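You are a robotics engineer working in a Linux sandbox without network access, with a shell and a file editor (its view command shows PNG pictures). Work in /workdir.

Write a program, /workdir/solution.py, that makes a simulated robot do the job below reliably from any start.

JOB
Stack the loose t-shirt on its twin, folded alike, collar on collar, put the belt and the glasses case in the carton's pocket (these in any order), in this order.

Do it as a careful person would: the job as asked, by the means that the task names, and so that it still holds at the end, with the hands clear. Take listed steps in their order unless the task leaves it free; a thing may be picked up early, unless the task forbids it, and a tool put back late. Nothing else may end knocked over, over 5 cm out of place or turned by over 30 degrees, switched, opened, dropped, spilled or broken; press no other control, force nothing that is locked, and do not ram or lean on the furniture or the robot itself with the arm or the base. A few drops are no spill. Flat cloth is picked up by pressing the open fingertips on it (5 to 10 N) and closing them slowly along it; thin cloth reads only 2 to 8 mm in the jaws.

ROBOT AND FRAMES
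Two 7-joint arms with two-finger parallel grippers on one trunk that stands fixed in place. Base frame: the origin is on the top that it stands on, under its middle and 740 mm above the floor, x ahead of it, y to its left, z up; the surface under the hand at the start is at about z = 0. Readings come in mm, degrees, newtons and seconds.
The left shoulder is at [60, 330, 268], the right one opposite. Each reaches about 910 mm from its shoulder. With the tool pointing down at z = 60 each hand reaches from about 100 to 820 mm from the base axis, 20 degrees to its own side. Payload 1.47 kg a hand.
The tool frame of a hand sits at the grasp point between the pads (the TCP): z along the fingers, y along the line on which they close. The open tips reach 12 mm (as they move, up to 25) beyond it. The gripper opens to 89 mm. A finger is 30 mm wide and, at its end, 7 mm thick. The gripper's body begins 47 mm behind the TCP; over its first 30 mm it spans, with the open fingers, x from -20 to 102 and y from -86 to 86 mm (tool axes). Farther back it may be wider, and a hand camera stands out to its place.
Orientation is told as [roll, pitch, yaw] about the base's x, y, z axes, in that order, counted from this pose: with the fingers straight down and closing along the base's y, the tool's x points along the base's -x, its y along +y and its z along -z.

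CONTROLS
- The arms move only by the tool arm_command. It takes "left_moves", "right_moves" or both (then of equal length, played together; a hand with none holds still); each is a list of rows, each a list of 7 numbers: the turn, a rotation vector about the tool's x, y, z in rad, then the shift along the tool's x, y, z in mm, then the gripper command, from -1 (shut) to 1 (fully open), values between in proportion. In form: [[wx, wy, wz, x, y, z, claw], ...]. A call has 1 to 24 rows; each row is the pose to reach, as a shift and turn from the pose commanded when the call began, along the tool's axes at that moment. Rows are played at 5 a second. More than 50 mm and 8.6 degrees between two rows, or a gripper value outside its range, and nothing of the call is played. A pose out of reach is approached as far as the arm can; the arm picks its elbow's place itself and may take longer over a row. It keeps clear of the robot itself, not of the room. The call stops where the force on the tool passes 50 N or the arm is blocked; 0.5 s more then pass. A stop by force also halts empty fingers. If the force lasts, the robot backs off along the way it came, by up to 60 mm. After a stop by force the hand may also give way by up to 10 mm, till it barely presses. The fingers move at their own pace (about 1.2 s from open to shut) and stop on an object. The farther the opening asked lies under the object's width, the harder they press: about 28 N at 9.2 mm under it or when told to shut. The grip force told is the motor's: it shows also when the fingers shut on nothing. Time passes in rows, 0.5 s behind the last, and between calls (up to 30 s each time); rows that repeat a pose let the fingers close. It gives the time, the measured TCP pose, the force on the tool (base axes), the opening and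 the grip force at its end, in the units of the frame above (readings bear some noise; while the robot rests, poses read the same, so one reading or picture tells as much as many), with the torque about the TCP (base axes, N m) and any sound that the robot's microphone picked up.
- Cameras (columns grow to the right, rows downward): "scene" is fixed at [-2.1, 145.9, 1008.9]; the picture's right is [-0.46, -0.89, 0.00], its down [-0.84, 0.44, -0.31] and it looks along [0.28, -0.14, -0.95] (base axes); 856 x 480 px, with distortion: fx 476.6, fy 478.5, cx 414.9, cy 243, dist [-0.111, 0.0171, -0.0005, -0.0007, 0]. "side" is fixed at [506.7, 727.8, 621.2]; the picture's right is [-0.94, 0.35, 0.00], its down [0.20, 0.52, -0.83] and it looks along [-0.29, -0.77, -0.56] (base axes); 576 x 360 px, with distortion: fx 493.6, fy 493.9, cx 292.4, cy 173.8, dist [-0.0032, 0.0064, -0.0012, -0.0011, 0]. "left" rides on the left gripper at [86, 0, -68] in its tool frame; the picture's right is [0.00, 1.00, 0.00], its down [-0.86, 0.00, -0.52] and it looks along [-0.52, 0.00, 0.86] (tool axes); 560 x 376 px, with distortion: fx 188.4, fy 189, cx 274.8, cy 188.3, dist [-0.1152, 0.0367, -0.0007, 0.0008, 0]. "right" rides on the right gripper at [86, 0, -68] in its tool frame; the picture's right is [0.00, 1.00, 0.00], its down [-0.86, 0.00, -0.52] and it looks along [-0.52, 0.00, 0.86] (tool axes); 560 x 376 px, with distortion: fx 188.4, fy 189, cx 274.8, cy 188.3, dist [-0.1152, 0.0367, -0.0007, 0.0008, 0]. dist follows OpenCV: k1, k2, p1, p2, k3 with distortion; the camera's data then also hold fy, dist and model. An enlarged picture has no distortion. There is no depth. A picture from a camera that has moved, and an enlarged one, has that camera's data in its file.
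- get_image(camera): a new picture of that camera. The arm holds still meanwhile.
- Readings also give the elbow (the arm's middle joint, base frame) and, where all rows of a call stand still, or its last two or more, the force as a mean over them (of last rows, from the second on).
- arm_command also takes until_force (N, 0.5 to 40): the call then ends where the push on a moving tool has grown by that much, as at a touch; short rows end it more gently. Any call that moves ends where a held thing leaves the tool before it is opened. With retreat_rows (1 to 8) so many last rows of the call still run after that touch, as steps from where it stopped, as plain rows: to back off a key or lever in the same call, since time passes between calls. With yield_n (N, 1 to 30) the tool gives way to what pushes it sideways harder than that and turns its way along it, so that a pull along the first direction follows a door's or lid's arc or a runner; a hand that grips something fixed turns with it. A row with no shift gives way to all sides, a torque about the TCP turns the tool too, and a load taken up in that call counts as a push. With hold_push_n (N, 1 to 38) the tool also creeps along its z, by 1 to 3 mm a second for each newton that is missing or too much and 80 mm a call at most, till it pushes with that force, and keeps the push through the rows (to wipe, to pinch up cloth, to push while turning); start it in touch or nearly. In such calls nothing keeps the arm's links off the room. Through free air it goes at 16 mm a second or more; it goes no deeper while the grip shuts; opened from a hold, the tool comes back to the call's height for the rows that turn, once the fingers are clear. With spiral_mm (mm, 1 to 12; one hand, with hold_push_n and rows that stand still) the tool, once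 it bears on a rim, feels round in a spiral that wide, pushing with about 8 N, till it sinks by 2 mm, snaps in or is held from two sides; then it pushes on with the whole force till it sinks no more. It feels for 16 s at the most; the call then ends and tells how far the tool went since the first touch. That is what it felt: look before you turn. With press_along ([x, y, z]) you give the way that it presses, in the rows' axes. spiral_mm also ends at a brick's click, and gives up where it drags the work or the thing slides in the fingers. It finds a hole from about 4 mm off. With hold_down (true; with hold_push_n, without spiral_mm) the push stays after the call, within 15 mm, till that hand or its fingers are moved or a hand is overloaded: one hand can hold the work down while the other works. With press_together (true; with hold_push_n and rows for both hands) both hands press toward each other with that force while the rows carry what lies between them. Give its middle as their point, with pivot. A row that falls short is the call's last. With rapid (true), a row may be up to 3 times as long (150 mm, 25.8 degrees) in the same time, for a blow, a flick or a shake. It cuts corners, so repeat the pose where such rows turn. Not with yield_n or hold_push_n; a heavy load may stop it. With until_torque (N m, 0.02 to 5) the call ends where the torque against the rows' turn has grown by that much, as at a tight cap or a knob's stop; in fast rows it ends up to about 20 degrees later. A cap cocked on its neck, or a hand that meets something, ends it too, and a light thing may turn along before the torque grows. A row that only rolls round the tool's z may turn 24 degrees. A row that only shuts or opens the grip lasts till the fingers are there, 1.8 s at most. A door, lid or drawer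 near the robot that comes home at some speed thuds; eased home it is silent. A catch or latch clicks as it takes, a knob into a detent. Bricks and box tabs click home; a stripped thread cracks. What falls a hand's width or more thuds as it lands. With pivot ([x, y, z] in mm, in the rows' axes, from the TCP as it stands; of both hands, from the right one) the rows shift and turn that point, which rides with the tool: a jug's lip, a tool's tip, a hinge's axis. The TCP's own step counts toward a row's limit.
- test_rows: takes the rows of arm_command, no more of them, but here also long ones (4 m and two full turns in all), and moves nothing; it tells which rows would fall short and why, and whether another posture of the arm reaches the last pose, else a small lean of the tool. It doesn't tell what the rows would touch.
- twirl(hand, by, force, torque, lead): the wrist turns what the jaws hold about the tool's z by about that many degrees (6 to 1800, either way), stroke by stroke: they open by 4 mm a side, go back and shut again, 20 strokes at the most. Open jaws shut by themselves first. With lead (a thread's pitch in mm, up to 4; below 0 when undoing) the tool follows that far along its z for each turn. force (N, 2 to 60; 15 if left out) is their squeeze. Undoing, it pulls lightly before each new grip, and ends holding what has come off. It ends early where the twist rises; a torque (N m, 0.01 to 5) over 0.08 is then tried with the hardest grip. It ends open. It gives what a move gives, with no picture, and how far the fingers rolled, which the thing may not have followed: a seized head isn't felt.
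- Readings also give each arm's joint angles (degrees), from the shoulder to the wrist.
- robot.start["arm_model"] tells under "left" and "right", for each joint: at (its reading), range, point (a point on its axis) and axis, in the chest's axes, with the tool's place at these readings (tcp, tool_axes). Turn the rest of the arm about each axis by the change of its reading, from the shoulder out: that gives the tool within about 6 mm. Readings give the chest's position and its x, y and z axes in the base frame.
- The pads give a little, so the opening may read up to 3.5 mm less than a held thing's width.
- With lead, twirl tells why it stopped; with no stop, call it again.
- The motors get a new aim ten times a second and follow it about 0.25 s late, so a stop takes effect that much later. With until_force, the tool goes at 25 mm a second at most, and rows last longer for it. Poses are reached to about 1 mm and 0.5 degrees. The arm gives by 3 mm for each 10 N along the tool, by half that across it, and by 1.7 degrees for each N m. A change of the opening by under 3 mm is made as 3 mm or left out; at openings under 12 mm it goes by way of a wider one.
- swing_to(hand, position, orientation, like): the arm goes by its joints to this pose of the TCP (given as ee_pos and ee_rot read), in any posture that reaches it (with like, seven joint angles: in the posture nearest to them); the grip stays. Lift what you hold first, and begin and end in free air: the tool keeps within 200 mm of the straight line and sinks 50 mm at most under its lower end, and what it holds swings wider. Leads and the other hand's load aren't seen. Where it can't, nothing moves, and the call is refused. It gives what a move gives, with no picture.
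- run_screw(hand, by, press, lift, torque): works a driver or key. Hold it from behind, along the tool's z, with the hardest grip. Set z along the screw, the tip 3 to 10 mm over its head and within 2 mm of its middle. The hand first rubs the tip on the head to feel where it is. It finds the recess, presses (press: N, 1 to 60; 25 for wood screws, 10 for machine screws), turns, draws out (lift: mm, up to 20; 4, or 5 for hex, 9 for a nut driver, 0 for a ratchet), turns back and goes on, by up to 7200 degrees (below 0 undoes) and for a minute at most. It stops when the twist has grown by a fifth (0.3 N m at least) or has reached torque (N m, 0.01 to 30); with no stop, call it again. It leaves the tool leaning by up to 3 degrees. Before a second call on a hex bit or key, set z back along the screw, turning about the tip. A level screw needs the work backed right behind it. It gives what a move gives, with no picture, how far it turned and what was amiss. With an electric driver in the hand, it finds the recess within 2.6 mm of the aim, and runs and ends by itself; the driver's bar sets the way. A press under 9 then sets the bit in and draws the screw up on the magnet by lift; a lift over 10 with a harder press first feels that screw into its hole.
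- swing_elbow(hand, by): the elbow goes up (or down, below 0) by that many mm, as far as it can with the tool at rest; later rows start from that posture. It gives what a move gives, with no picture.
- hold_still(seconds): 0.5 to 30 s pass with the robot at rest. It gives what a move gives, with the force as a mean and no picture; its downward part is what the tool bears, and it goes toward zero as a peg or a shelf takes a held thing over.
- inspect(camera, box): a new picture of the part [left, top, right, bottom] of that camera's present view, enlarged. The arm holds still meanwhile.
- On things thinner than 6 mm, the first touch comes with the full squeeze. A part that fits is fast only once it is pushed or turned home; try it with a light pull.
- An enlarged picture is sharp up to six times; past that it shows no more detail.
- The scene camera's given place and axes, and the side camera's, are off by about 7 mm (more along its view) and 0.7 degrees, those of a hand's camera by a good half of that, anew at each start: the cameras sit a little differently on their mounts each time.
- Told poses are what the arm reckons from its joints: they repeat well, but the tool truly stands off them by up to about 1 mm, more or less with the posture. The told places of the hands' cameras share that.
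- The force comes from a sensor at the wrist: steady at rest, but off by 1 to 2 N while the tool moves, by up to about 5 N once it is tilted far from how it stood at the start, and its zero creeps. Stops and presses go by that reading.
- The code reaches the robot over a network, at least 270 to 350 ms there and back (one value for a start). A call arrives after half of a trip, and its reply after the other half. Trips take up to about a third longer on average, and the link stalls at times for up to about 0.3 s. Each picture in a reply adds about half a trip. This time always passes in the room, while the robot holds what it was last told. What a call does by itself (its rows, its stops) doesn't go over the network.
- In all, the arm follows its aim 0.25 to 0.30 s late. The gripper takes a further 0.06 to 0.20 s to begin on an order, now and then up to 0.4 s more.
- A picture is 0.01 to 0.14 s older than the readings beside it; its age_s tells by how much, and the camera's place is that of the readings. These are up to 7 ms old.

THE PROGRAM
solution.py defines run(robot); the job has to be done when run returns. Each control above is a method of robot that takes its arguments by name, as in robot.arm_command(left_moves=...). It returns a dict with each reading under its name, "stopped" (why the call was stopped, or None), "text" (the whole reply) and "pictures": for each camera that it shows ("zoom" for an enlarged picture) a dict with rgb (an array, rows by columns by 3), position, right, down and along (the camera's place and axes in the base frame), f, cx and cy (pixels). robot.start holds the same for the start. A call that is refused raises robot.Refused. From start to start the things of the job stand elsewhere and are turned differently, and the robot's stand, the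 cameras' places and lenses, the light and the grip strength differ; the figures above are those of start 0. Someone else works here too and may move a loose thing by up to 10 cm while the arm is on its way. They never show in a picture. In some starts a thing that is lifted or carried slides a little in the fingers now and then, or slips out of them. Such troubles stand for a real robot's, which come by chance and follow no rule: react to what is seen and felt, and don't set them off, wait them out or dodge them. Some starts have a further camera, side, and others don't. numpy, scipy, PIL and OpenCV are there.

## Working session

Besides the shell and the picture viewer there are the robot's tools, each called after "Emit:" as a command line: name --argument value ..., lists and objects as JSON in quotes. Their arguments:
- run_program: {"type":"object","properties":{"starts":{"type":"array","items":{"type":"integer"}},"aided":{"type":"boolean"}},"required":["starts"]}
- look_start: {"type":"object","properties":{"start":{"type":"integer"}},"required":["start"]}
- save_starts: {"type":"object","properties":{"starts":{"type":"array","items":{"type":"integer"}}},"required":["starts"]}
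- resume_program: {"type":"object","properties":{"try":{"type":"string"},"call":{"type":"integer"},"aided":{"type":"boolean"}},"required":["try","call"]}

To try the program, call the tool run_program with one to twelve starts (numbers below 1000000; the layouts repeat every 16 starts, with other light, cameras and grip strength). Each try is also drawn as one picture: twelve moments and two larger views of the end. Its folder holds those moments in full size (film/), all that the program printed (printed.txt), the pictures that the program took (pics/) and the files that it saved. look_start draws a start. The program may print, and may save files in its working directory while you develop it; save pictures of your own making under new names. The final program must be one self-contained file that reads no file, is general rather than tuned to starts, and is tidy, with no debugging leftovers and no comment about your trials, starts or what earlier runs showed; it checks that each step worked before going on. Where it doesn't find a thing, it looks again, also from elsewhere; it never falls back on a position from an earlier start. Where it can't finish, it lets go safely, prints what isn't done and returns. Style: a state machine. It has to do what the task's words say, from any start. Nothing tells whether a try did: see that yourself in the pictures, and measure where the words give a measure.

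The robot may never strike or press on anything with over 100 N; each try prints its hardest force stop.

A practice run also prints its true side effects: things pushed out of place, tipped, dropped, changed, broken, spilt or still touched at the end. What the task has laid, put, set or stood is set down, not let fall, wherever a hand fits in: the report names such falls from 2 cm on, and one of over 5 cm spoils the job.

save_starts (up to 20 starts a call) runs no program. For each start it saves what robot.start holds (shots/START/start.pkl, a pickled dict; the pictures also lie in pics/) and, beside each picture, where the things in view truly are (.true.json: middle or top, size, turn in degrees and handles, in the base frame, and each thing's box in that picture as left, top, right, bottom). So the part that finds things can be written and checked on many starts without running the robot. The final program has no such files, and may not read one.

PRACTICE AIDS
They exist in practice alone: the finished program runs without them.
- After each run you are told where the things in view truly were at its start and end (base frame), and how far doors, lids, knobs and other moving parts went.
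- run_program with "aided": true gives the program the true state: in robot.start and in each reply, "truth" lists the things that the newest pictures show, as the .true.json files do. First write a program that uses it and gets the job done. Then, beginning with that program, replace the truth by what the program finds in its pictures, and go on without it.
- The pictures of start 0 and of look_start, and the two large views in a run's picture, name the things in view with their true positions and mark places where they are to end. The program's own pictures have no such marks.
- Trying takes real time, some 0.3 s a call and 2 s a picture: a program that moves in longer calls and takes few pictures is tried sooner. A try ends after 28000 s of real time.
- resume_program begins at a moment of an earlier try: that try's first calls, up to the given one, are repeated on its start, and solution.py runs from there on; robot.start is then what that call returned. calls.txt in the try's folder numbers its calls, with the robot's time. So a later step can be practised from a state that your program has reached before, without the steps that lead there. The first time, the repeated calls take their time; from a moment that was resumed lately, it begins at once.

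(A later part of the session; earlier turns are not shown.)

View /workdir/v/c.png

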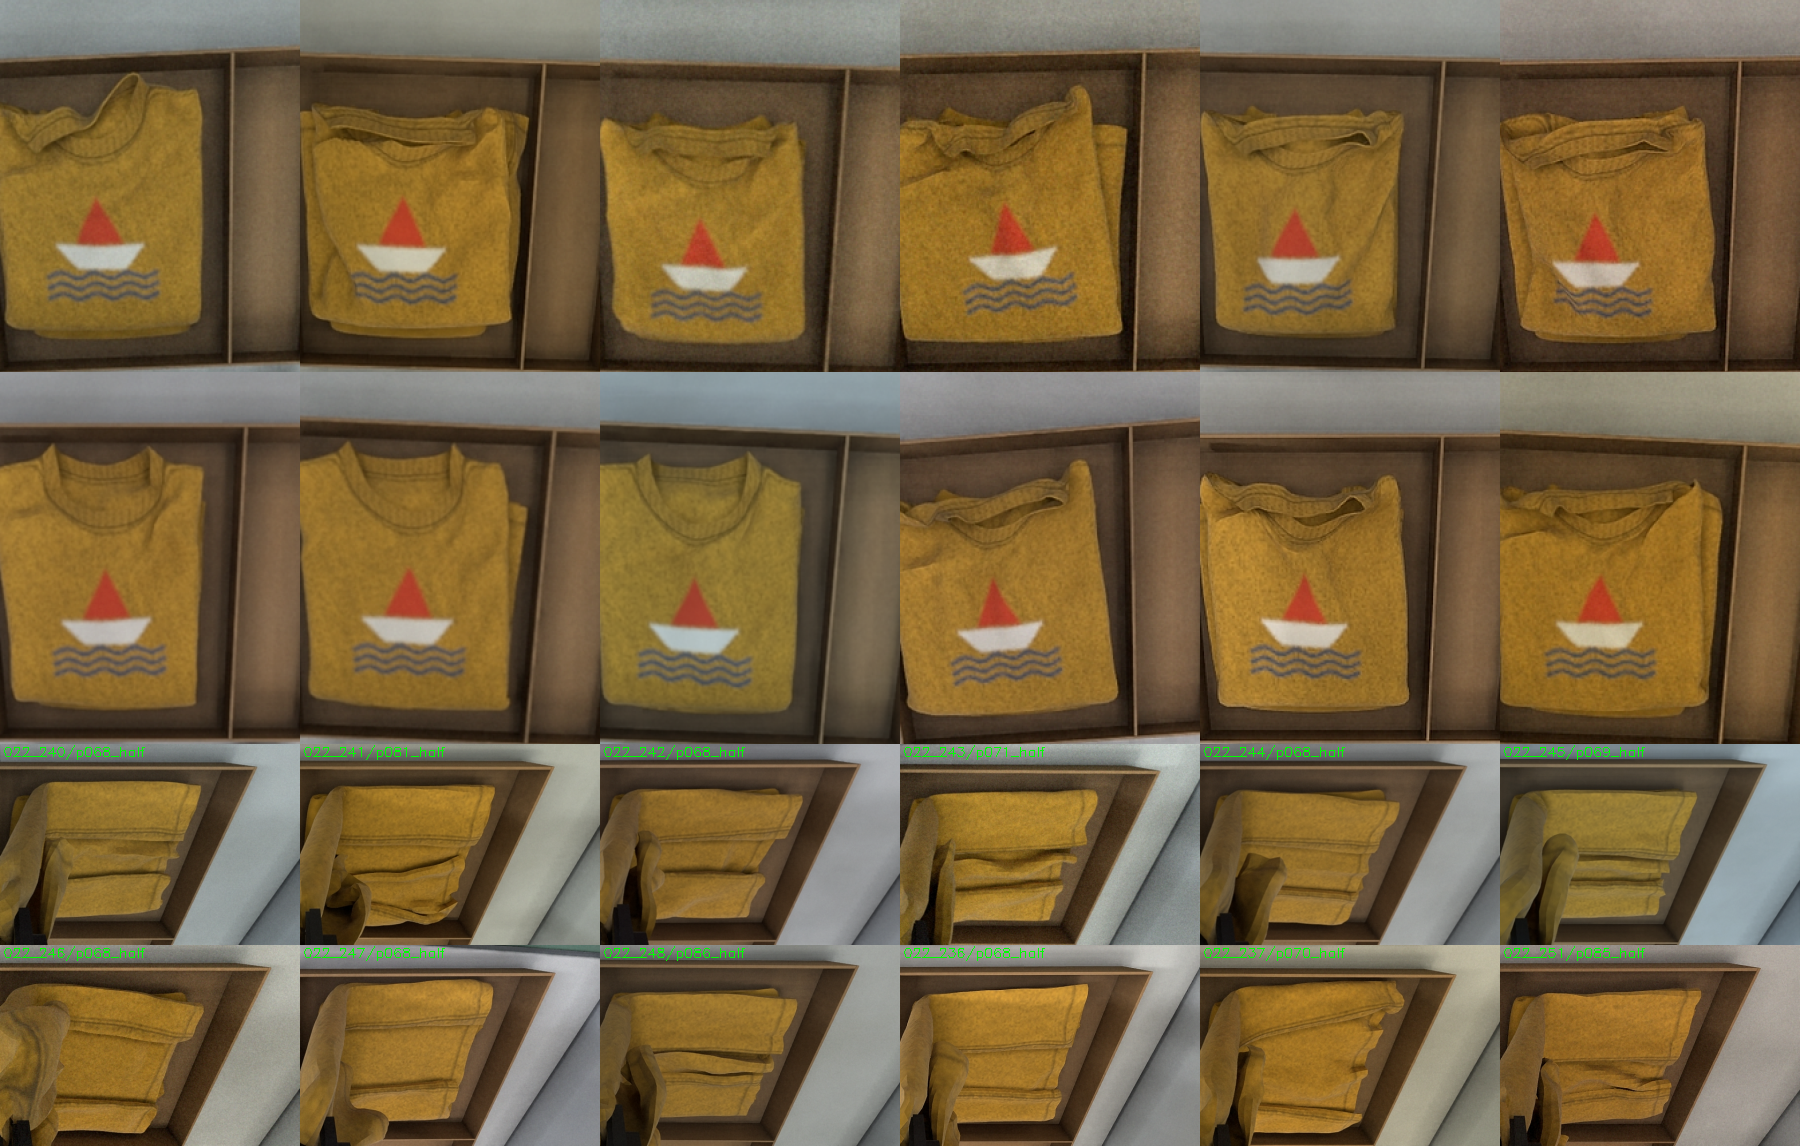

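```bash
cd /workdir; cat dev/var.py; wc -l dev/*.py
```

```text
STARTS=[240,241,242,243,244,245,246,247,248,236,237,251]
def VARIANT(n):
    v=STARTS.index(n) if n in STARTS else 0
    return dict([dict(slean=16,sz=50),dict(slean=24,sz=51),dict(slean=16,sz=55)][v%3],stop=1)
   310 dev/core.py
   289 dev/core_014.py
   289 dev/core_018.py
    37 dev/dbg.py
    45 dev/dbg2.py
    19 dev/e1.py
   119 dev/e10.py
    33 dev/e11.py
    12 dev/e12.py
    22 dev/e13.py
    11 dev/e14.py
    14 dev/e2.py
    31 dev/e3.py
    32 dev/e4.py
    45 dev/e5.py
    26 dev/e6.py
    12 dev/e7.py
    93 dev/e8.py
    99 dev/e9.py
    55 dev/exp.py
    24 dev/height.py
    30 dev/ik.py
   617 dev/job.py
   541 dev/job_014.py
   612 dev/job_018.py
   667 dev/job_020.py
   667 dev/job_021.py
   200 dev/lib.py
    97 dev/lib0.py
    40 dev/mock.py
    62 dev/mock2.py
    20 dev/mos.py
     7 dev/nth.py
    11 dev/raw.py
   121 dev/see.py
    17 dev/sheet.py
     6 dev/sum.py
     9 dev/tops.py
     4 dev/var.py
    23 dev/vis.py
  5368 total
```

```bash
cd /workdir; cat dev/job.py
```

```text
CARTON = np.array([281.0, 324.0])
RIM = 45.0
POCKET_INSET = 43.0
HALF_BODY = 159.0
POSTS = [(np.array([0.0, 0.0]), 45), (np.array([60.0, 330.0]), 55)]
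PARK = {"left": (380, 440, 300), "right": (380, -470, 300)}
LOOKOUTS = [(500, 330), (450, -100), (450, 620), (330, 100)]
TUNE = dict(near=96, far=88, lead=18, lz=15, slean=18, sz=50, srun=60, drag=-108, last=40, hop=44, hmargin=10, apart=66, pat=8)


class Case:
    """Too wide for the fingers to follow into the pocket: held high near one end, it lands on the other end."""
    name, find = "glasses case", staticmethod(find_case)
    length, width, height = 125, 50, 36
    grip, off_middle, dip, release = 16.5, 35, 12, 38
    slot, pocket_yaw = 58, 180

    @staticmethod
    def holds(seen):
        return [(seen.angle + turn, end * tilt) for turn in (0, 180) for end in (1, -1) for tilt in (12, 20, 28)]


class Belt:
    """Held across its middle, with the fingers in line with the pocket."""
    name, find = "belt", staticmethod(find_belt)
    length, width, height = 55, 55, 25
    grip, off_middle, dip, release = 5, 0, 0, 8
    slot, pocket_yaw = -70, 90

    @staticmethod
    def holds(seen):
        return [(yaw, tilt) for yaw in range(0, 360, 30) for tilt in (0, 9, 18)]


class Eye:
    """The left hand's camera."""

    def __init__(self, arms):
        self.arms = arms
        self.lens = arms.robot.start["pictures"]["left"]
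        self.white = table_colour(self.lens["rgb"])
        self.bias = np.zeros(3)

    @staticmethod
    def pose(spot, yaw=180, lean=15, height=480):
        lean = lean * heading(yaw + 180)
        turn = rotation(yaw, lean)
        return dict(tip=at(spot, height) - turn @ CAMERA_AT + TIP * turn[:, 2], yaw=yaw, lean=lean)

    def go(self, spot, **pose):
        self.arms.rise(HANDS, 150)
        paths = {"left": [dict(self.pose(spot, **pose), opening=88)]}
        if norm(self.arms.tip("right") - PARK["right"]) > 20:
            paths["right"] = [dict(tip=PARK["right"], yaw=180, lean=(0, 0))]
        self.arms.move(paths)

    def plan(self, camera, middle, half, z):
        shift = at(Frame((0, 0), self.arms.state["left"][3]).point(*self.bias[:2]), self.bias[2])
        return Plan(dict(camera, position=camera["position"] - shift), self.white, middle, half, z)

    def wide(self):
        return self.arms.robot.get_image(camera="left")["pictures"]["left"]

    def close(self, middle, half, z):
        place, turn = self.arms.measured("left")
        right, down, along = CAMERA_AXES @ turn.T
        camera = dict(self.lens, position=place + turn @ CAMERA_AT, right=right, down=down, along=along)
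        pixels = project(camera, [at(middle + np.multiply(half, (a, b)), z) for a in (-1, 0, 1) for b in (-1, 0, 1)])
        size = self.lens["rgb"].shape[1::-1]
        box = [int(v) for v in np.clip([pixels.min(0), pixels.max(0)], 0, size).ravel()]
        return self.plan(self.arms.robot.inspect(camera="left", box=box)["pictures"]["zoom"], middle, half, z)


class Shirt(Frame):
    """The loose shirt as it lies, seen from the middle of its far edge."""

    def __init__(self, plan, outline, angle):
        ahead = outline @ heading(angle)
        end = Box(outline[ahead > ahead.max() - 200], angle)
        ahead = outline @ end.ahead
        end = Box(outline[ahead > ahead.max() - 200], angle)
        super().__init__(end.point(end.size[0] / 2 - 2, 0), end.angle)
        self.outline, self.width = outline, end.size[1]
        self.length = -self.local(outline)[:, 0].min() - 2
        self.area = area(outline)
        self.print_up = (plan.sail & plan.within(outline)).sum() > 150

    def edge(self, back, side):
        """How far the cloth reaches to that side, so far behind the far edge."""
        local = self.local(self.outline)
        return (side * local[np.abs(local[:, 0] + back) < 12, 1]).max()

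    def middle(self, back):
        return self.point(-back, (self.edge(back, 1) - self.edge(back, -1)) / 2)

    def neck(self):
        """The middle between the collar's two tips, which stand out at the near end."""
        hull = cv2.convexHull(self.outline.astype(np.float32))[:, 0]
        spans = [(a + b) / 2 for a, b in zip(hull, np.roll(hull, 1, axis=0))
                 if 70 < norm(a - b) < 125 and self.local([a, b])[:, 0].max() < 35 - self.length
                 and abs(self.local((a + b) / 2)[1]) < 70]
        return max(spans, key=lambda p: np.linalg.norm(self.outline - p, axis=1).min(), default=None)

    def centre(self, side):
        """Moves the frame onto the shirt's own middle line, going by the neck and a side that is not folded yet."""
        waist = self.point(-60, side * (self.edge(60, side) - HALF_BODY))
        neck = self.neck()
        LOG("neck", None if neck is None else self.local(neck))
        turn = 0 if neck is None else np.clip(bearing(waist - neck) - self.angle, -5, 5)
        super().__init__(waist + 60 * heading(self.angle + turn), self.angle + turn)

    def lies(self, length, width):
        return length[0] < self.length < length[1] and width[0] < self.width < width[1]

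    def hem_corners(self):
        angle = 0
        for _ in range(3):
            left, right = (self.outline[np.argmax(self.outline @ heading(angle + turn))] for turn in (45, -45))
            angle = bearing(left - right) - 90
        return left, right

    def shows_hem(self):
        left, right = self.hem_corners()
        local = Frame((left + right) / 2, bearing(left - right) - 90).local(self.outline)
        edge = local[(local[:, 0] > -60) & (np.abs(local[:, 1]) < 110), 0]
        return 265 < norm(left - right) < 350 and len(edge) > 150 and np.abs(edge).max() < 30 and self.area > 60000


class Job:
    """The state machine: each state does a step, checks it and returns the next state."""

    def __init__(self, robot):
        self.robot = robot
        self.arms = Arms(robot)
        self.eye = Eye(self.arms)
        self.stacked, self.stowed = False, {}
        self.carton = self.twin = self.home = self.shirt = self.plan = None
        self.shirt_at, self.shirt_angle, self.stage = None, 0, "heap"

    # Finding things

    def search(self, find, z, spots=LOOKOUTS, **pose):
        for spot in spots:
            self.eye.go(spot, **pose)
            found = find(self.eye.plan(self.eye.wide(), (370, 150), (350, 700), z))
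            if found is not None:
                return found
        raise Trouble("found nothing from any lookout")

    def see_carton(self, **pose):
        """Looks at the carton closely, and for it if it is not where it was."""
        for _ in range(2):
            self.eye.go(self.carton.origin, **pose)
            self.plan = self.eye.close(self.carton.origin, (215, 235), RIM)
            carton = find_carton(self.plan)
            if carton is not None:
                self.carton = carton
                return carton
            self.carton = self.search(find_carton, RIM)
        raise Trouble("the carton is not seen whole")

    def loose_cloth(self, plan):
        for outline in plan.outlines(plan.shirt, 8000):
            if self.carton.gap(outline).max() > 0:
                return outline

    def survey(self):
        self.arms.swing("right", PARK["right"], 180)
        self.arms.swing("left", **self.eye.pose(LOOKOUTS[0]))
        self.eye.white = table_colour(self.eye.wide()["rgb"])
        self.carton = self.search(find_carton, RIM)
        return self.calibrate

    def calibrate(self):
        """Two looks with the hand turned half round show the camera's error, and cancel it."""
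        self.eye.bias[:] = 0
        first, second = self.see_carton(yaw=270), self.see_carton(yaw=90)
        error = Frame((0, 0), 90).local(second.origin - first.origin) / 2
        scale = (first.size + second.size).sum() / (2 * CARTON.sum())
        if norm(error) > 25:
            raise Trouble("the carton moved between two looks")
        self.eye.bias[:] = [*error, (scale - 1) * (480 - RIM)]
        self.home = self.see_carton().origin
        twins = [o for o in self.plan.outlines(self.plan.shirt, 25000) if self.carton.gap(o).max() < 0]
        if not twins:
            raise Trouble("no folded shirt in the carton")
        twin = Box(self.home + (twins[0] - self.home) * (480 - 20) / (480 - RIM))
        self.twin = self.carton.local(twin.origin), twin.size
        self.sail = self.carton.local(self.plan.xy[self.plan.sail & self.plan.within(twins[0])].mean(0))
        return self.find_room

    def find_room(self):
        """Finds the shirt and the free lane between the carton and whatever stands to its right."""
        heap = self.search(self.loose_cloth, 15, [(450, self.carton.origin[1] - 400), *LOOKOUTS])
        self.shirt_at = heap.mean(0)
        high = self.carton.outline[:, 1].min()
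        self.eye.go((480, high - 270), lean=25)
        picture = self.eye.wide()
        self.arms.wall = find_wall(self.eye.plan(picture, (730, high - 270), (120, 250), 0))
        plan = self.eye.plan(picture, (420, high - 340), (230, 320), 25)
        others = plan.outlines(plan.coloured & (Box(heap).gap(plan.xy) > 20), 1000, join=5, trim=7)
        low = max([high - 600] + [o[:, 1].max() for o in others if o[:, 1].max() < heap[:, 1].min()])
        self.lane = np.clip(0, low + min(265, (high - low) / 2), high - min(265, (high - low) / 2))
        self.side = 1 if self.lane < -50 else -1
        self.line = min(high - 125, -55) if self.side > 0 else max(low + 150, min(15, high - 270))
        LOG("room", self.arms.wall, low, high, self.lane, self.side, self.line, "bias", self.eye.bias, self.twin[0], self.twin[1])
        return self.read_shirt

    def read_shirt(self):
        """Looks how the shirt lies, and picks the step that comes next."""
        for _ in range(2):
            self.eye.go((min(self.shirt_at[0], 480), self.shirt_at[1]))
            self.plan = self.eye.close(self.shirt_at, (290, 320), 4)
            outline = self.loose_cloth(self.plan)
            if outline is not None and self.plan.whole(outline):
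                break
            outline = self.search(self.loose_cloth, 4)
            self.shirt_at = outline.mean(0)
        self.shirt = shirt = Shirt(self.plan, outline, self.shirt_angle)
        self.shirt_at = Box(outline).origin
        LOG("shirt", self.stage, shirt.origin, shirt.angle, "L", shirt.length, "W", shirt.width, "A", shirt.area, shirt.print_up, shirt.shows_hem(),
            [[int(shirt.edge(b, s)) for s in (1, -1)] for b in (20, shirt.length / 2, shirt.length - 50)])
        for h in HANDS:
            self.arms.straighten(h)
        if not shirt.print_up and shirt.lies((400, 465), (292, 345)):
            return self.fold_first_side
        if not shirt.print_up and shirt.lies((400, 465), (228, 292)):
            return self.fold_second_side
        if not shirt.print_up and shirt.lies((400, 465), (145, 228)):
            return self.fetch_carton
        return self.flatten if shirt.shows_hem() else self.spread

    # Laying the shirt out

    def tip_of(self, angle):
        """A place just inside the corner of the cloth that reaches farthest that way."""
        corner = self.shirt.outline[np.argmax(self.shirt.outline @ heading(angle))]
        cloth = self.plan.xy[self.plan.within(self.shirt.outline)]
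        return cloth[np.linalg.norm(cloth - corner, axis=1) < 30].mean(0)

    def spread(self):
        """Lifts the heap by the two ends farthest apart, its cuffs, and draws it out toward the robot."""
        arms = self.arms
        angle = max(range(20, 161, 2), key=lambda a: np.ptp(self.shirt.outline @ heading(a)))
        left, right = self.tip_of(angle - 19), self.tip_of(angle + 199)
        LOG("cuffs", angle, left, right)
        grip = {"left": arms.grip_pose("left", left, 45), "right": arms.grip_pose("right", right, 0)}
        arms.move({"left": [dict(tip=(380, left[1] + 180, 230), yaw=grip["left"][0], lean=(0, 0))],
                   "right": [dict(tip=at(right - 50, 200), yaw=grip["right"][0], lean=(0, 0))]})
        self.stage, self.shirt_angle = "heap", 0
        arms.pinch({"right": (right, *grip["right"], None)}, 36)
        arms.carry({"right": [dict(tip=at(right - (20, 90), 25), lean=(0, 0))]})
        arms.pinch({"left": (left, *grip["left"], None)}, 36)

        def pair(x, half, z):
            return {h: dict(tip=(x, self.lane + SIDE[h] * half, z), yaw=90 * SIDE[h], lean=(0, 0)) for h in HANDS}

        lifted = {"left": at(left, 100), "right": at(right - (40, 100), 100)}
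        arms.carry({h: [dict(tip=lifted[h]), pair(520, 190, 270)[h], pair(560, 208, 340)[h]] for h in HANDS})
        half = 208
        while half < 250 and arms.force("right")[1] - arms.force("left")[1] < 1.2:
            half += 8
            arms.carry({h: [pair(560, half, 340)[h]] for h in HANDS})
        way = [(635, 320), (635, 265), (505, 145), (395, 55), (305, 13)]
        arms.carry({h: [pair(x, half - 3, z)[h] for x, z in way] for h in HANDS})
        arms.let_go(HANDS, 30, 150)
        self.shirt_at = np.array([420, self.lane])
        return self.read_shirt

    def flatten(self):
        """Hangs the shirt from its hem corners and lays it face down, collar first."""
        arms = self.arms
        left, right = self.shirt.hem_corners()
        hem = Frame((left + right) / 2, bearing(left - right) - 90)
        half = norm(left - right) / 2 - 19
        place = {h: hem.point(-12, SIDE[h] * half) for h in HANDS}
        grip = {h: arms.grip_pose(h, place[h], hem.angle) for h in HANDS}
        arms.move({h: [dict(tip=at(place[h] - (40, 0), 170), yaw=grip[h][0], lean=(0, 0))] for h in HANDS})
        self.stage = "heap"
        arms.pinch({h: (place[h], *grip[h], None) for h in HANDS}, 30)
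        angle = np.clip(-self.lane / 10, -20, 20)
        bed = Frame((605, self.lane + 4.4 * angle), angle)

        def over(h, ahead, z):
            return dict(tip=at(bed.point(ahead, SIDE[h] * half), z), yaw=grip[h][0] + angle - hem.angle)

        arms.carry({h: [dict(tip=at(place[h] - (60, 0), 130), lean=(0, 0)), over(h, -230, 380), over(h, -280, 465)]
                    for h in HANDS})
        arms.carry({h: [over(h, -470, 455)] * 9 for h in HANDS})
        way = [(-380, 390), (-200, 205), (-95, 95), (-35, 30), (-18, 20)]
        arms.carry({h: [over(h, ahead, z) for ahead, z in way] for h in HANDS})
        arms.let_go(HANDS)
        self.shirt_at, self.shirt_angle = bed.point(-200, 0), angle
        return self.read_shirt

    # Folding

    def fold_side(self, side, holds, bed=None):
        """Folds one side over; with bed, draws the shirt there first. holds: hand -> (distance from the hem, crease)."""
        arms, body = self.arms, self.shirt
        place = {h: body.point(-back, side * min(body.edge(back, side) - 11, 200)) for h, (back, _) in holds.items()}
        grip = {h: arms.grip_pose(h, place[h], body.angle + 90) for h in HANDS}
        arms.move({h: [dict(tip=at(place[h] - (20, 0), 170), yaw=grip[h][0], lean=(0, 0))] for h in HANDS})
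        self.stage = "flat"
< truncated lines 307-320 >
...     paths[h] = [dict(tip=at(start + (end - start) * (1 - np.cos(np.pi * p)) / 2, height * np.sin(np.pi * p) + 5 + (last - 5) * p),
                             lean=lean - side * body.left * TUNE["lead"] * p) for p in np.arange(4 if bed else 1, 9) / 8]
        arms.carry(paths, 25)
        self.shirt_at, self.shirt_angle = body.point(-215, 0), body.angle
        arms.slide_off(HANDS, -side * body.left, 26, 42, 0)
        return self.read_shirt

    def fold_first_side(self):
        near, far = HANDS[::-1] if self.side > 0 else HANDS
        self.shirt.centre(self.side)
        bed = Frame((min(610, self.arms.wall - 75), self.line), 0)
        return self.fold_side(self.side, {near: (self.shirt.length - 92, TUNE["near"]), far: (20, TUNE["far"])}, bed)

    def fold_second_side(self):
        """Makes up for half of what the first side came out too wide or too narrow."""
        shirt = self.shirt
        near, far = HANDS[::-1] if self.side > 0 else HANDS
        shirt.centre(-self.side)
        folded = [shirt.edge(back, self.side) for back in (shirt.length - 92, 60)]
        LOG("first fold at", np.array(folded))
        more = np.clip(90 - np.array(folded), -12, 12) / 2
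        return self.fold_side(-self.side, {near: (shirt.length - 92, TUNE["near"] + more[0]), far: (20, TUNE["far"] + more[1])})

    def abreast(self, h, xy, angle):
        """The yaw that turns the hand's camera away from the other hand."""
        azimuth = self.arms.azimuth(h, xy)
        return azimuth + SIDE[h] * min((SIDE[h] * (angle - azimuth) - 180) % 360 + 90, 338)

    # Stacking

    def pocket(self):
        return Frame(self.carton.point(0, POCKET_INSET - CARTON[1] / 2), self.carton.angle)

    def twin_frame(self):
        return Frame(self.carton.point(*self.twin[0]), self.carton.angle)

    def slide_carton(self, goal):
        """Slides the carton by the outer wall of its pocket."""
        arms = self.arms
        wall, shift = self.carton.point(0, 2 - CARTON[1] / 2), goal - self.carton.origin
        arms.move({"left": [dict(tip=at(wall, 150), yaw=self.carton.angle + 180, lean=(0, 0), opening=30)]})
        if arms.feel_down("left", 20) > 26:
            raise Trouble("the fingers did not get round the carton's wall")
        arms.go("left", opening=0)
        arms.go("left", at(wall + shift, 20), step=20)
        self.carton.origin = goal
        arms.let_go(["left"], 24, 130)
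        self.see_carton()

    def fetch_carton(self):
        """Draws the carton nearer if the right hand could not reach the pile."""
        self.see_carton()
        room = self.carton.outline[:, 1].min() - self.shirt.outline[:, 1].max() - 18
        excess = min(self.twin_frame().origin[1] - 270, room)
        if excess > 35:
            self.slide_carton(self.carton.origin - (0, excess))
            return self.read_shirt
        return self.lift_strip

    def lift_strip(self):
        """Pinches the shoulders side by side and lifts them until the strip hangs."""
        arms, shirt = self.arms, self.shirt
        collar, neck = shirt.middle(shirt.length - 60), shirt.neck()
        collar = shirt.point(-shirt.length, shirt.local(collar if neck is None else (collar + neck) / 2)[1])
        strip = Frame(collar, bearing(shirt.middle(100) - collar))

        def over(h, ahead, z, aside=0):
            place = strip.point(ahead, SIDE[h] * (TUNE["apart"] + aside))
            return dict(tip=at(place, z), yaw=self.abreast(h, place, strip.angle), lean=(0, 0))

        back = TUNE["hmargin"] + TUNE["hop"] / 2
        for h in HANDS:
            arms.swing(h, **over(h, back, 150, 60))
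        grip = {h: over(h, back, 0) for h in HANDS}
        self.stage = "strip"
        arms.pinch({h: (grip[h]["tip"][:2], grip[h]["yaw"], np.zeros(2), strip.ahead) for h in HANDS}, TUNE["hop"], 8, 5)
        arms.carry({h: [over(h, ahead, z) for ahead, z in ((74, 70), (184, 220), (284, 390), (294, 460))] for h in HANDS}, 35)
        return self.lay_strip

    def lay_strip(self):
        """Drags the strip's lower half onto the twin and folds the upper half over it."""
        arms, twin = self.arms, self.twin_frame()

        def over(h, ahead, z, lean=0, aside=0):
            return dict(tip=at(twin.point(ahead, SIDE[h] * (TUNE["apart"] + aside)), z), yaw=twin.angle - 90 * SIDE[h], lean=lean * twin.ahead)

        last = TUNE["last"]
        for way in ([(100, 455)] * 10, [(100, 412), (50, 360), (-20, 310), (TUNE["drag"], 300), (-114, 228)],
                    [(-60, 200), (-10, 160), (last - 20, 105, TUNE["slean"] / 2), (last, TUNE["sz"], TUNE["slean"])]):
            arms.carry({h: [over(h, *point) for point in way] for h in HANDS}, 25)
            if len(way) == 5: self.robot.tag = "half"; self.eye.close(twin.origin + (40, 0), (150, 130), 30)
        self.stage = "stacked"
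        arms.slide_off(HANDS, twin.ahead, 28, TUNE["srun"], 3)
        arms.move({h: [over(h, 30, 230, aside=60)] for h in HANDS})
        return self.check_stack

    def check_stack(self):
        self.see_carton()
        plan, twin = self.plan, self.twin_frame()
        outline = plan.outlines(plan.shirt, 20000)[0]
        local = twin.local(outline)
        over = np.array([local.max(0), -local.min(0)]) - self.twin[1] / 2
        sail = plan.xy[plan.sail & plan.within(outline)]
        LOG("stack over", over, "sail", self.carton.local(sail.mean(0)) - self.sail if len(sail) else None, len(sail), area(outline) / np.prod(np.ptp(local, axis=0)))
        if self.stage == "stacked":
            return self.pat
        if AFTER(self):
            return None
        self.stacked = True
        return self.return_carton

    def pat(self):
        """Pats the pile flat, from the collar to the fold."""
        arms, twin = self.arms, self.twin_frame()
        self.stage = "patted"
        arms.go("left", at(twin.point(55, 0), 110), yaw=twin.angle + 180, lean=(0, 0))
        for ahead, opening in ((55, 88), (15, 88), (45, 24), (15, 24), (-15, 24), (-45, 50), (-85, 88), (-88, 24)):
            arms.move({"left": [dict(tip=at(twin.point(ahead, 0), 80), opening=opening), {}, dict(tip=at(twin.point(ahead, 0), 45))]})
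            arms.feel_down("left", 10, TUNE["pat"])
            arms.rise(["left"], 80)
        return self.check_stack

    def return_carton(self):
        if norm(self.carton.origin - self.home) > 15:
            self.slide_carton(self.home)
            return self.return_carton
        return self.find_thing

    # Filling the pocket

    def find_thing(self):
        self.arms.inner = 118
        self.kind = next(kind for kind in (Case, Belt) if kind not in self.stowed)
        y = self.carton.origin[1]
        spots = [(350, y - 60), (330, y - 260), (330, y + 120), (480, y - 100), (450, y - 450)]
        self.thing = self.search(self.kind.find, 0.6 * self.kind.height, spots, lean=0)
        return self.approach

    def holding(self, middle, yaw, height, dip=0):
        """The hand's pose that puts the thing there, so high above the table."""
        end = np.sign(self.tilt)
        return dict(tip=at(middle - end * self.kind.off_middle * heading(yaw), self.kind.grip + height), yaw=yaw,
                    lean=(self.tilt - end * dip) * heading(yaw))

    def awkwardness(self, hold):
        """How badly a hold suits: for its lean, its turn and what stands round the thing."""
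        yaw, tilt = hold
        hand = Frame(self.thing.origin - np.sign(tilt) * self.kind.off_middle * heading(yaw), yaw)
        body = np.array([hand.point(a - 1.5 * tilt, b) for a in (-20, 20) for b in (-86, 0, 86)]
                        + [hand.point(-102 - 1.5 * tilt, b) for b in (-22, 22)])
        fingers = np.array([hand.point(a, b) for a in (-15, 15) for b in (-52, 52)])
        room = min(*(np.linalg.norm(body - post, axis=1).min() - radius for post, radius in POSTS),
                   self.carton.gap(fingers).min() + 10, 25)
        lean = self.arms.lean("left", at(hand.origin, 10), yaw, tilt * hand.ahead)
        turn = abs(wrap(yaw - self.arms.azimuth("left", hand.origin) - 180))
        return abs(tilt) / 2 + turn / 15 - room + 20 * norm(lean - tilt * hand.ahead)

    def slot(self):
        """The middle of the longer free stretch of the pocket."""
        for other, place in self.stowed.items():
            end = -1 if place > 0 else 1
            return (place + end * other.length / 2 + end * (CARTON[0] / 2 - 5)) / 2
        return self.kind.slot

    def way_to_pocket(self, yaw):
        """Round the arm's base and along the pocket, as low as the rim and the pile allow."""
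        arms, pocket = self.arms, self.pocket()
        base, slot = arms.shoulder["left"][:2], pocket.point(self.slot(), 0)
        gate = pocket.point(-CARTON[0] / 2 - 30, 0)
        yaws = arms.unwound("left", self.thing.origin, yaw), arms.unwound("left", slot, pocket.angle + self.kind.pocket_yaw)
        ends = [(norm(p - base), bearing(p - base), turn) for p, turn in zip((self.thing.origin, gate), yaws)]
        way = [(base + radius * heading(azimuth), turn) for radius, azimuth, turn in np.linspace(*ends, 6)]
        pile = Box([self.twin_frame().point(*(self.twin[1] / 2 * (a, b))) for a in (-1, 1) for b in (-1, 1)])
        near_pile = any(pile.gap(p) < self.kind.length / 2 + 20 for p, _ in way[:-1])
        return [self.holding(p, turn, 90 if near_pile else 60) for p, turn in way] + [self.holding(slot, yaws[1], 60)]

    def approach(self):
        """Finds a hold that the arm can keep all the way, and goes over the thing."""
        arms, xy = self.arms, self.thing.origin
        arms.swing("left", (340, 320, 280), 180)
        outward = heading(arms.azimuth("left", xy))
        for yaw, self.tilt in sorted(self.kind.holds(self.thing), key=self.awkwardness)[:8]:
            hover = [self.holding(arms.shoulder["left"][:2] + 260 * outward, yaw, 170),
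                     dict(self.holding(xy, yaw, 100), opening=88)]
            LOG("try", yaw, self.tilt, self.awkwardness((yaw, self.tilt)))
            if arms.can({"left": hover + [self.holding(xy - 10 * outward, yaw, 0)] * 4 + self.way_to_pocket(yaw)}):
                arms.move({"left": hover})
                return self.grasp
        raise Trouble("the %s is out of reach" % self.kind.name)

    def grasp(self):
        arms, kind = self.arms, self.kind
        seen = kind.find(self.eye.close(self.thing.origin, (130, 130), 0.85 * kind.height))
        if seen is None or norm(seen.origin - self.thing.origin) > 20:
            return self.find_thing
        LOG("hover", seen.origin, seen.angle, seen.size, seen.origin - self.thing.origin)
        self.thing, yaw = seen, arms.state["left"][3]
        if kind is Case:
            yaw += wrap(seen.angle - yaw, 180)
        arms.move({"left": [dict(self.holding(seen.origin, yaw, 40), opening=kind.width + 24)]})
        if arms.feel_down("left", kind.grip) > kind.grip + 5:
            raise Trouble("the fingers met something on the way down")
        arms.go("left", opening=0)
        self.check_grip()
        return self.stow

    def check_grip(self):
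        if not 0.6 * self.kind.width < self.arms.opening("left") < self.kind.width + 9:
            raise Trouble("the %s is not in the fingers" % self.kind.name)

    def stow(self):
        arms, kind = self.arms, self.kind
        way = self.way_to_pocket(arms.state["left"][3])
        for leg in way[:1], way[1:-1], way[-1:]:
            arms.move({"left": leg}, 25)
            self.check_grip()
        arms.move({"left": [self.holding(self.pocket().point(self.slot(), 0), way[-1]["yaw"], 60, kind.dip)]})
        z = arms.feel_down("left", kind.release - 2, 4)
        LOG("set down at", z - kind.release)
        if kind.release + 5 < z < kind.release + 25:
            z = arms.feel_down("left", kind.release, 10)
            LOG("then at", z - kind.release)
        if z > kind.release + 18:
            arms.move({"left": way[::-1]}, 25)
            raise Trouble("the %s does not go into the pocket" % kind.name)
        arms.let_go(["left"], arms.opening("left") + 7, 150)
        return self.check_pocket

    def check_pocket(self):
        self.see_carton()
        self.stowed = {}
        for kind in (Case, Belt):
            seen = kind.find(self.plan)
            if seen is not None:
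                along, across = self.pocket().local(seen.origin)
                LOG(kind.name, along, across, seen.size, seen.angle)
                if abs(along) < (CARTON[0] - kind.length) / 2 + 5 and abs(across) < 22:
                    self.stowed[kind] = along
        return self.finish if len(self.stowed) == 2 else self.find_thing

    def finish(self):
        self.clear_hands()

    # Trouble

    def put_cloth_down(self):
        """Lays what the hands still hold of the shirt in the free lane, or where they are if that is low."""
        arms = self.arms
        holding = [h for h in HANDS if arms.holds_cloth(h)]
        for h in HANDS:
            if h not in holding and holding:
                self.park(h)
        if holding and min(arms.tip(h)[2] for h in holding) > 100:
            middle = np.mean([arms.tip(h) for h in holding], axis=0)
            way = [at(middle, max(middle[2], 330)), (330, self.lane, 330), (380, self.lane, 200), (560, self.lane, 30)]
            arms.move({h: [dict(tip=arms.tip(h) - middle + p, lean=(0, 0)) for p in way] for h in holding})

    def park(self, h):
        arms = self.arms
        if arms.state[h][6] < 1:
            if arms.opening(h) > 0.9:
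                with suppress(Trouble, self.robot.Refused):
                    arms.feel_down(h, 8)
            arms.let_go([h], min(arms.opening(h) + 8, 88) if arms.opening(h) > 20 else 40, 60)
        arms.rise([h], 170)
        if norm(arms.tip(h) - PARK[h]) > 20:
            arms.swing(h, PARK[h], 180)

    def clear_hands(self):
        """Sets down whatever is held, lets go and takes both hands out of the way."""
        steps = [(self.arms.rejoin, h) for h in HANDS]
        if self.shirt is not None and not self.stacked:
            steps.append((self.put_cloth_down,))
        for step, *arguments in steps + [(self.park, h) for h in HANDS * 2]:
            with suppress(Trouble, self.robot.Refused):
                step(*arguments)

    def recover(self):
        self.clear_hands()
        if self.twin is None:
            return self.survey
        if self.stacked:
            return self.check_pocket
        return self.check_stack if self.stage in ("stacked", "patted") else self.read_shirt

    def run(self):
        state, troubles = self.survey, 0
        for _ in range(60):
            LOG("==", state.__name__)
            try:
                state = state()
            except (Trouble, self.robot.Refused) as trouble:
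                print("%s: %s" % (state.__name__, trouble))
                LOG("TROUBLE", trouble)
                troubles += 1
                state = self.recover() if troubles < 4 else None
            if state is None:
                break
```

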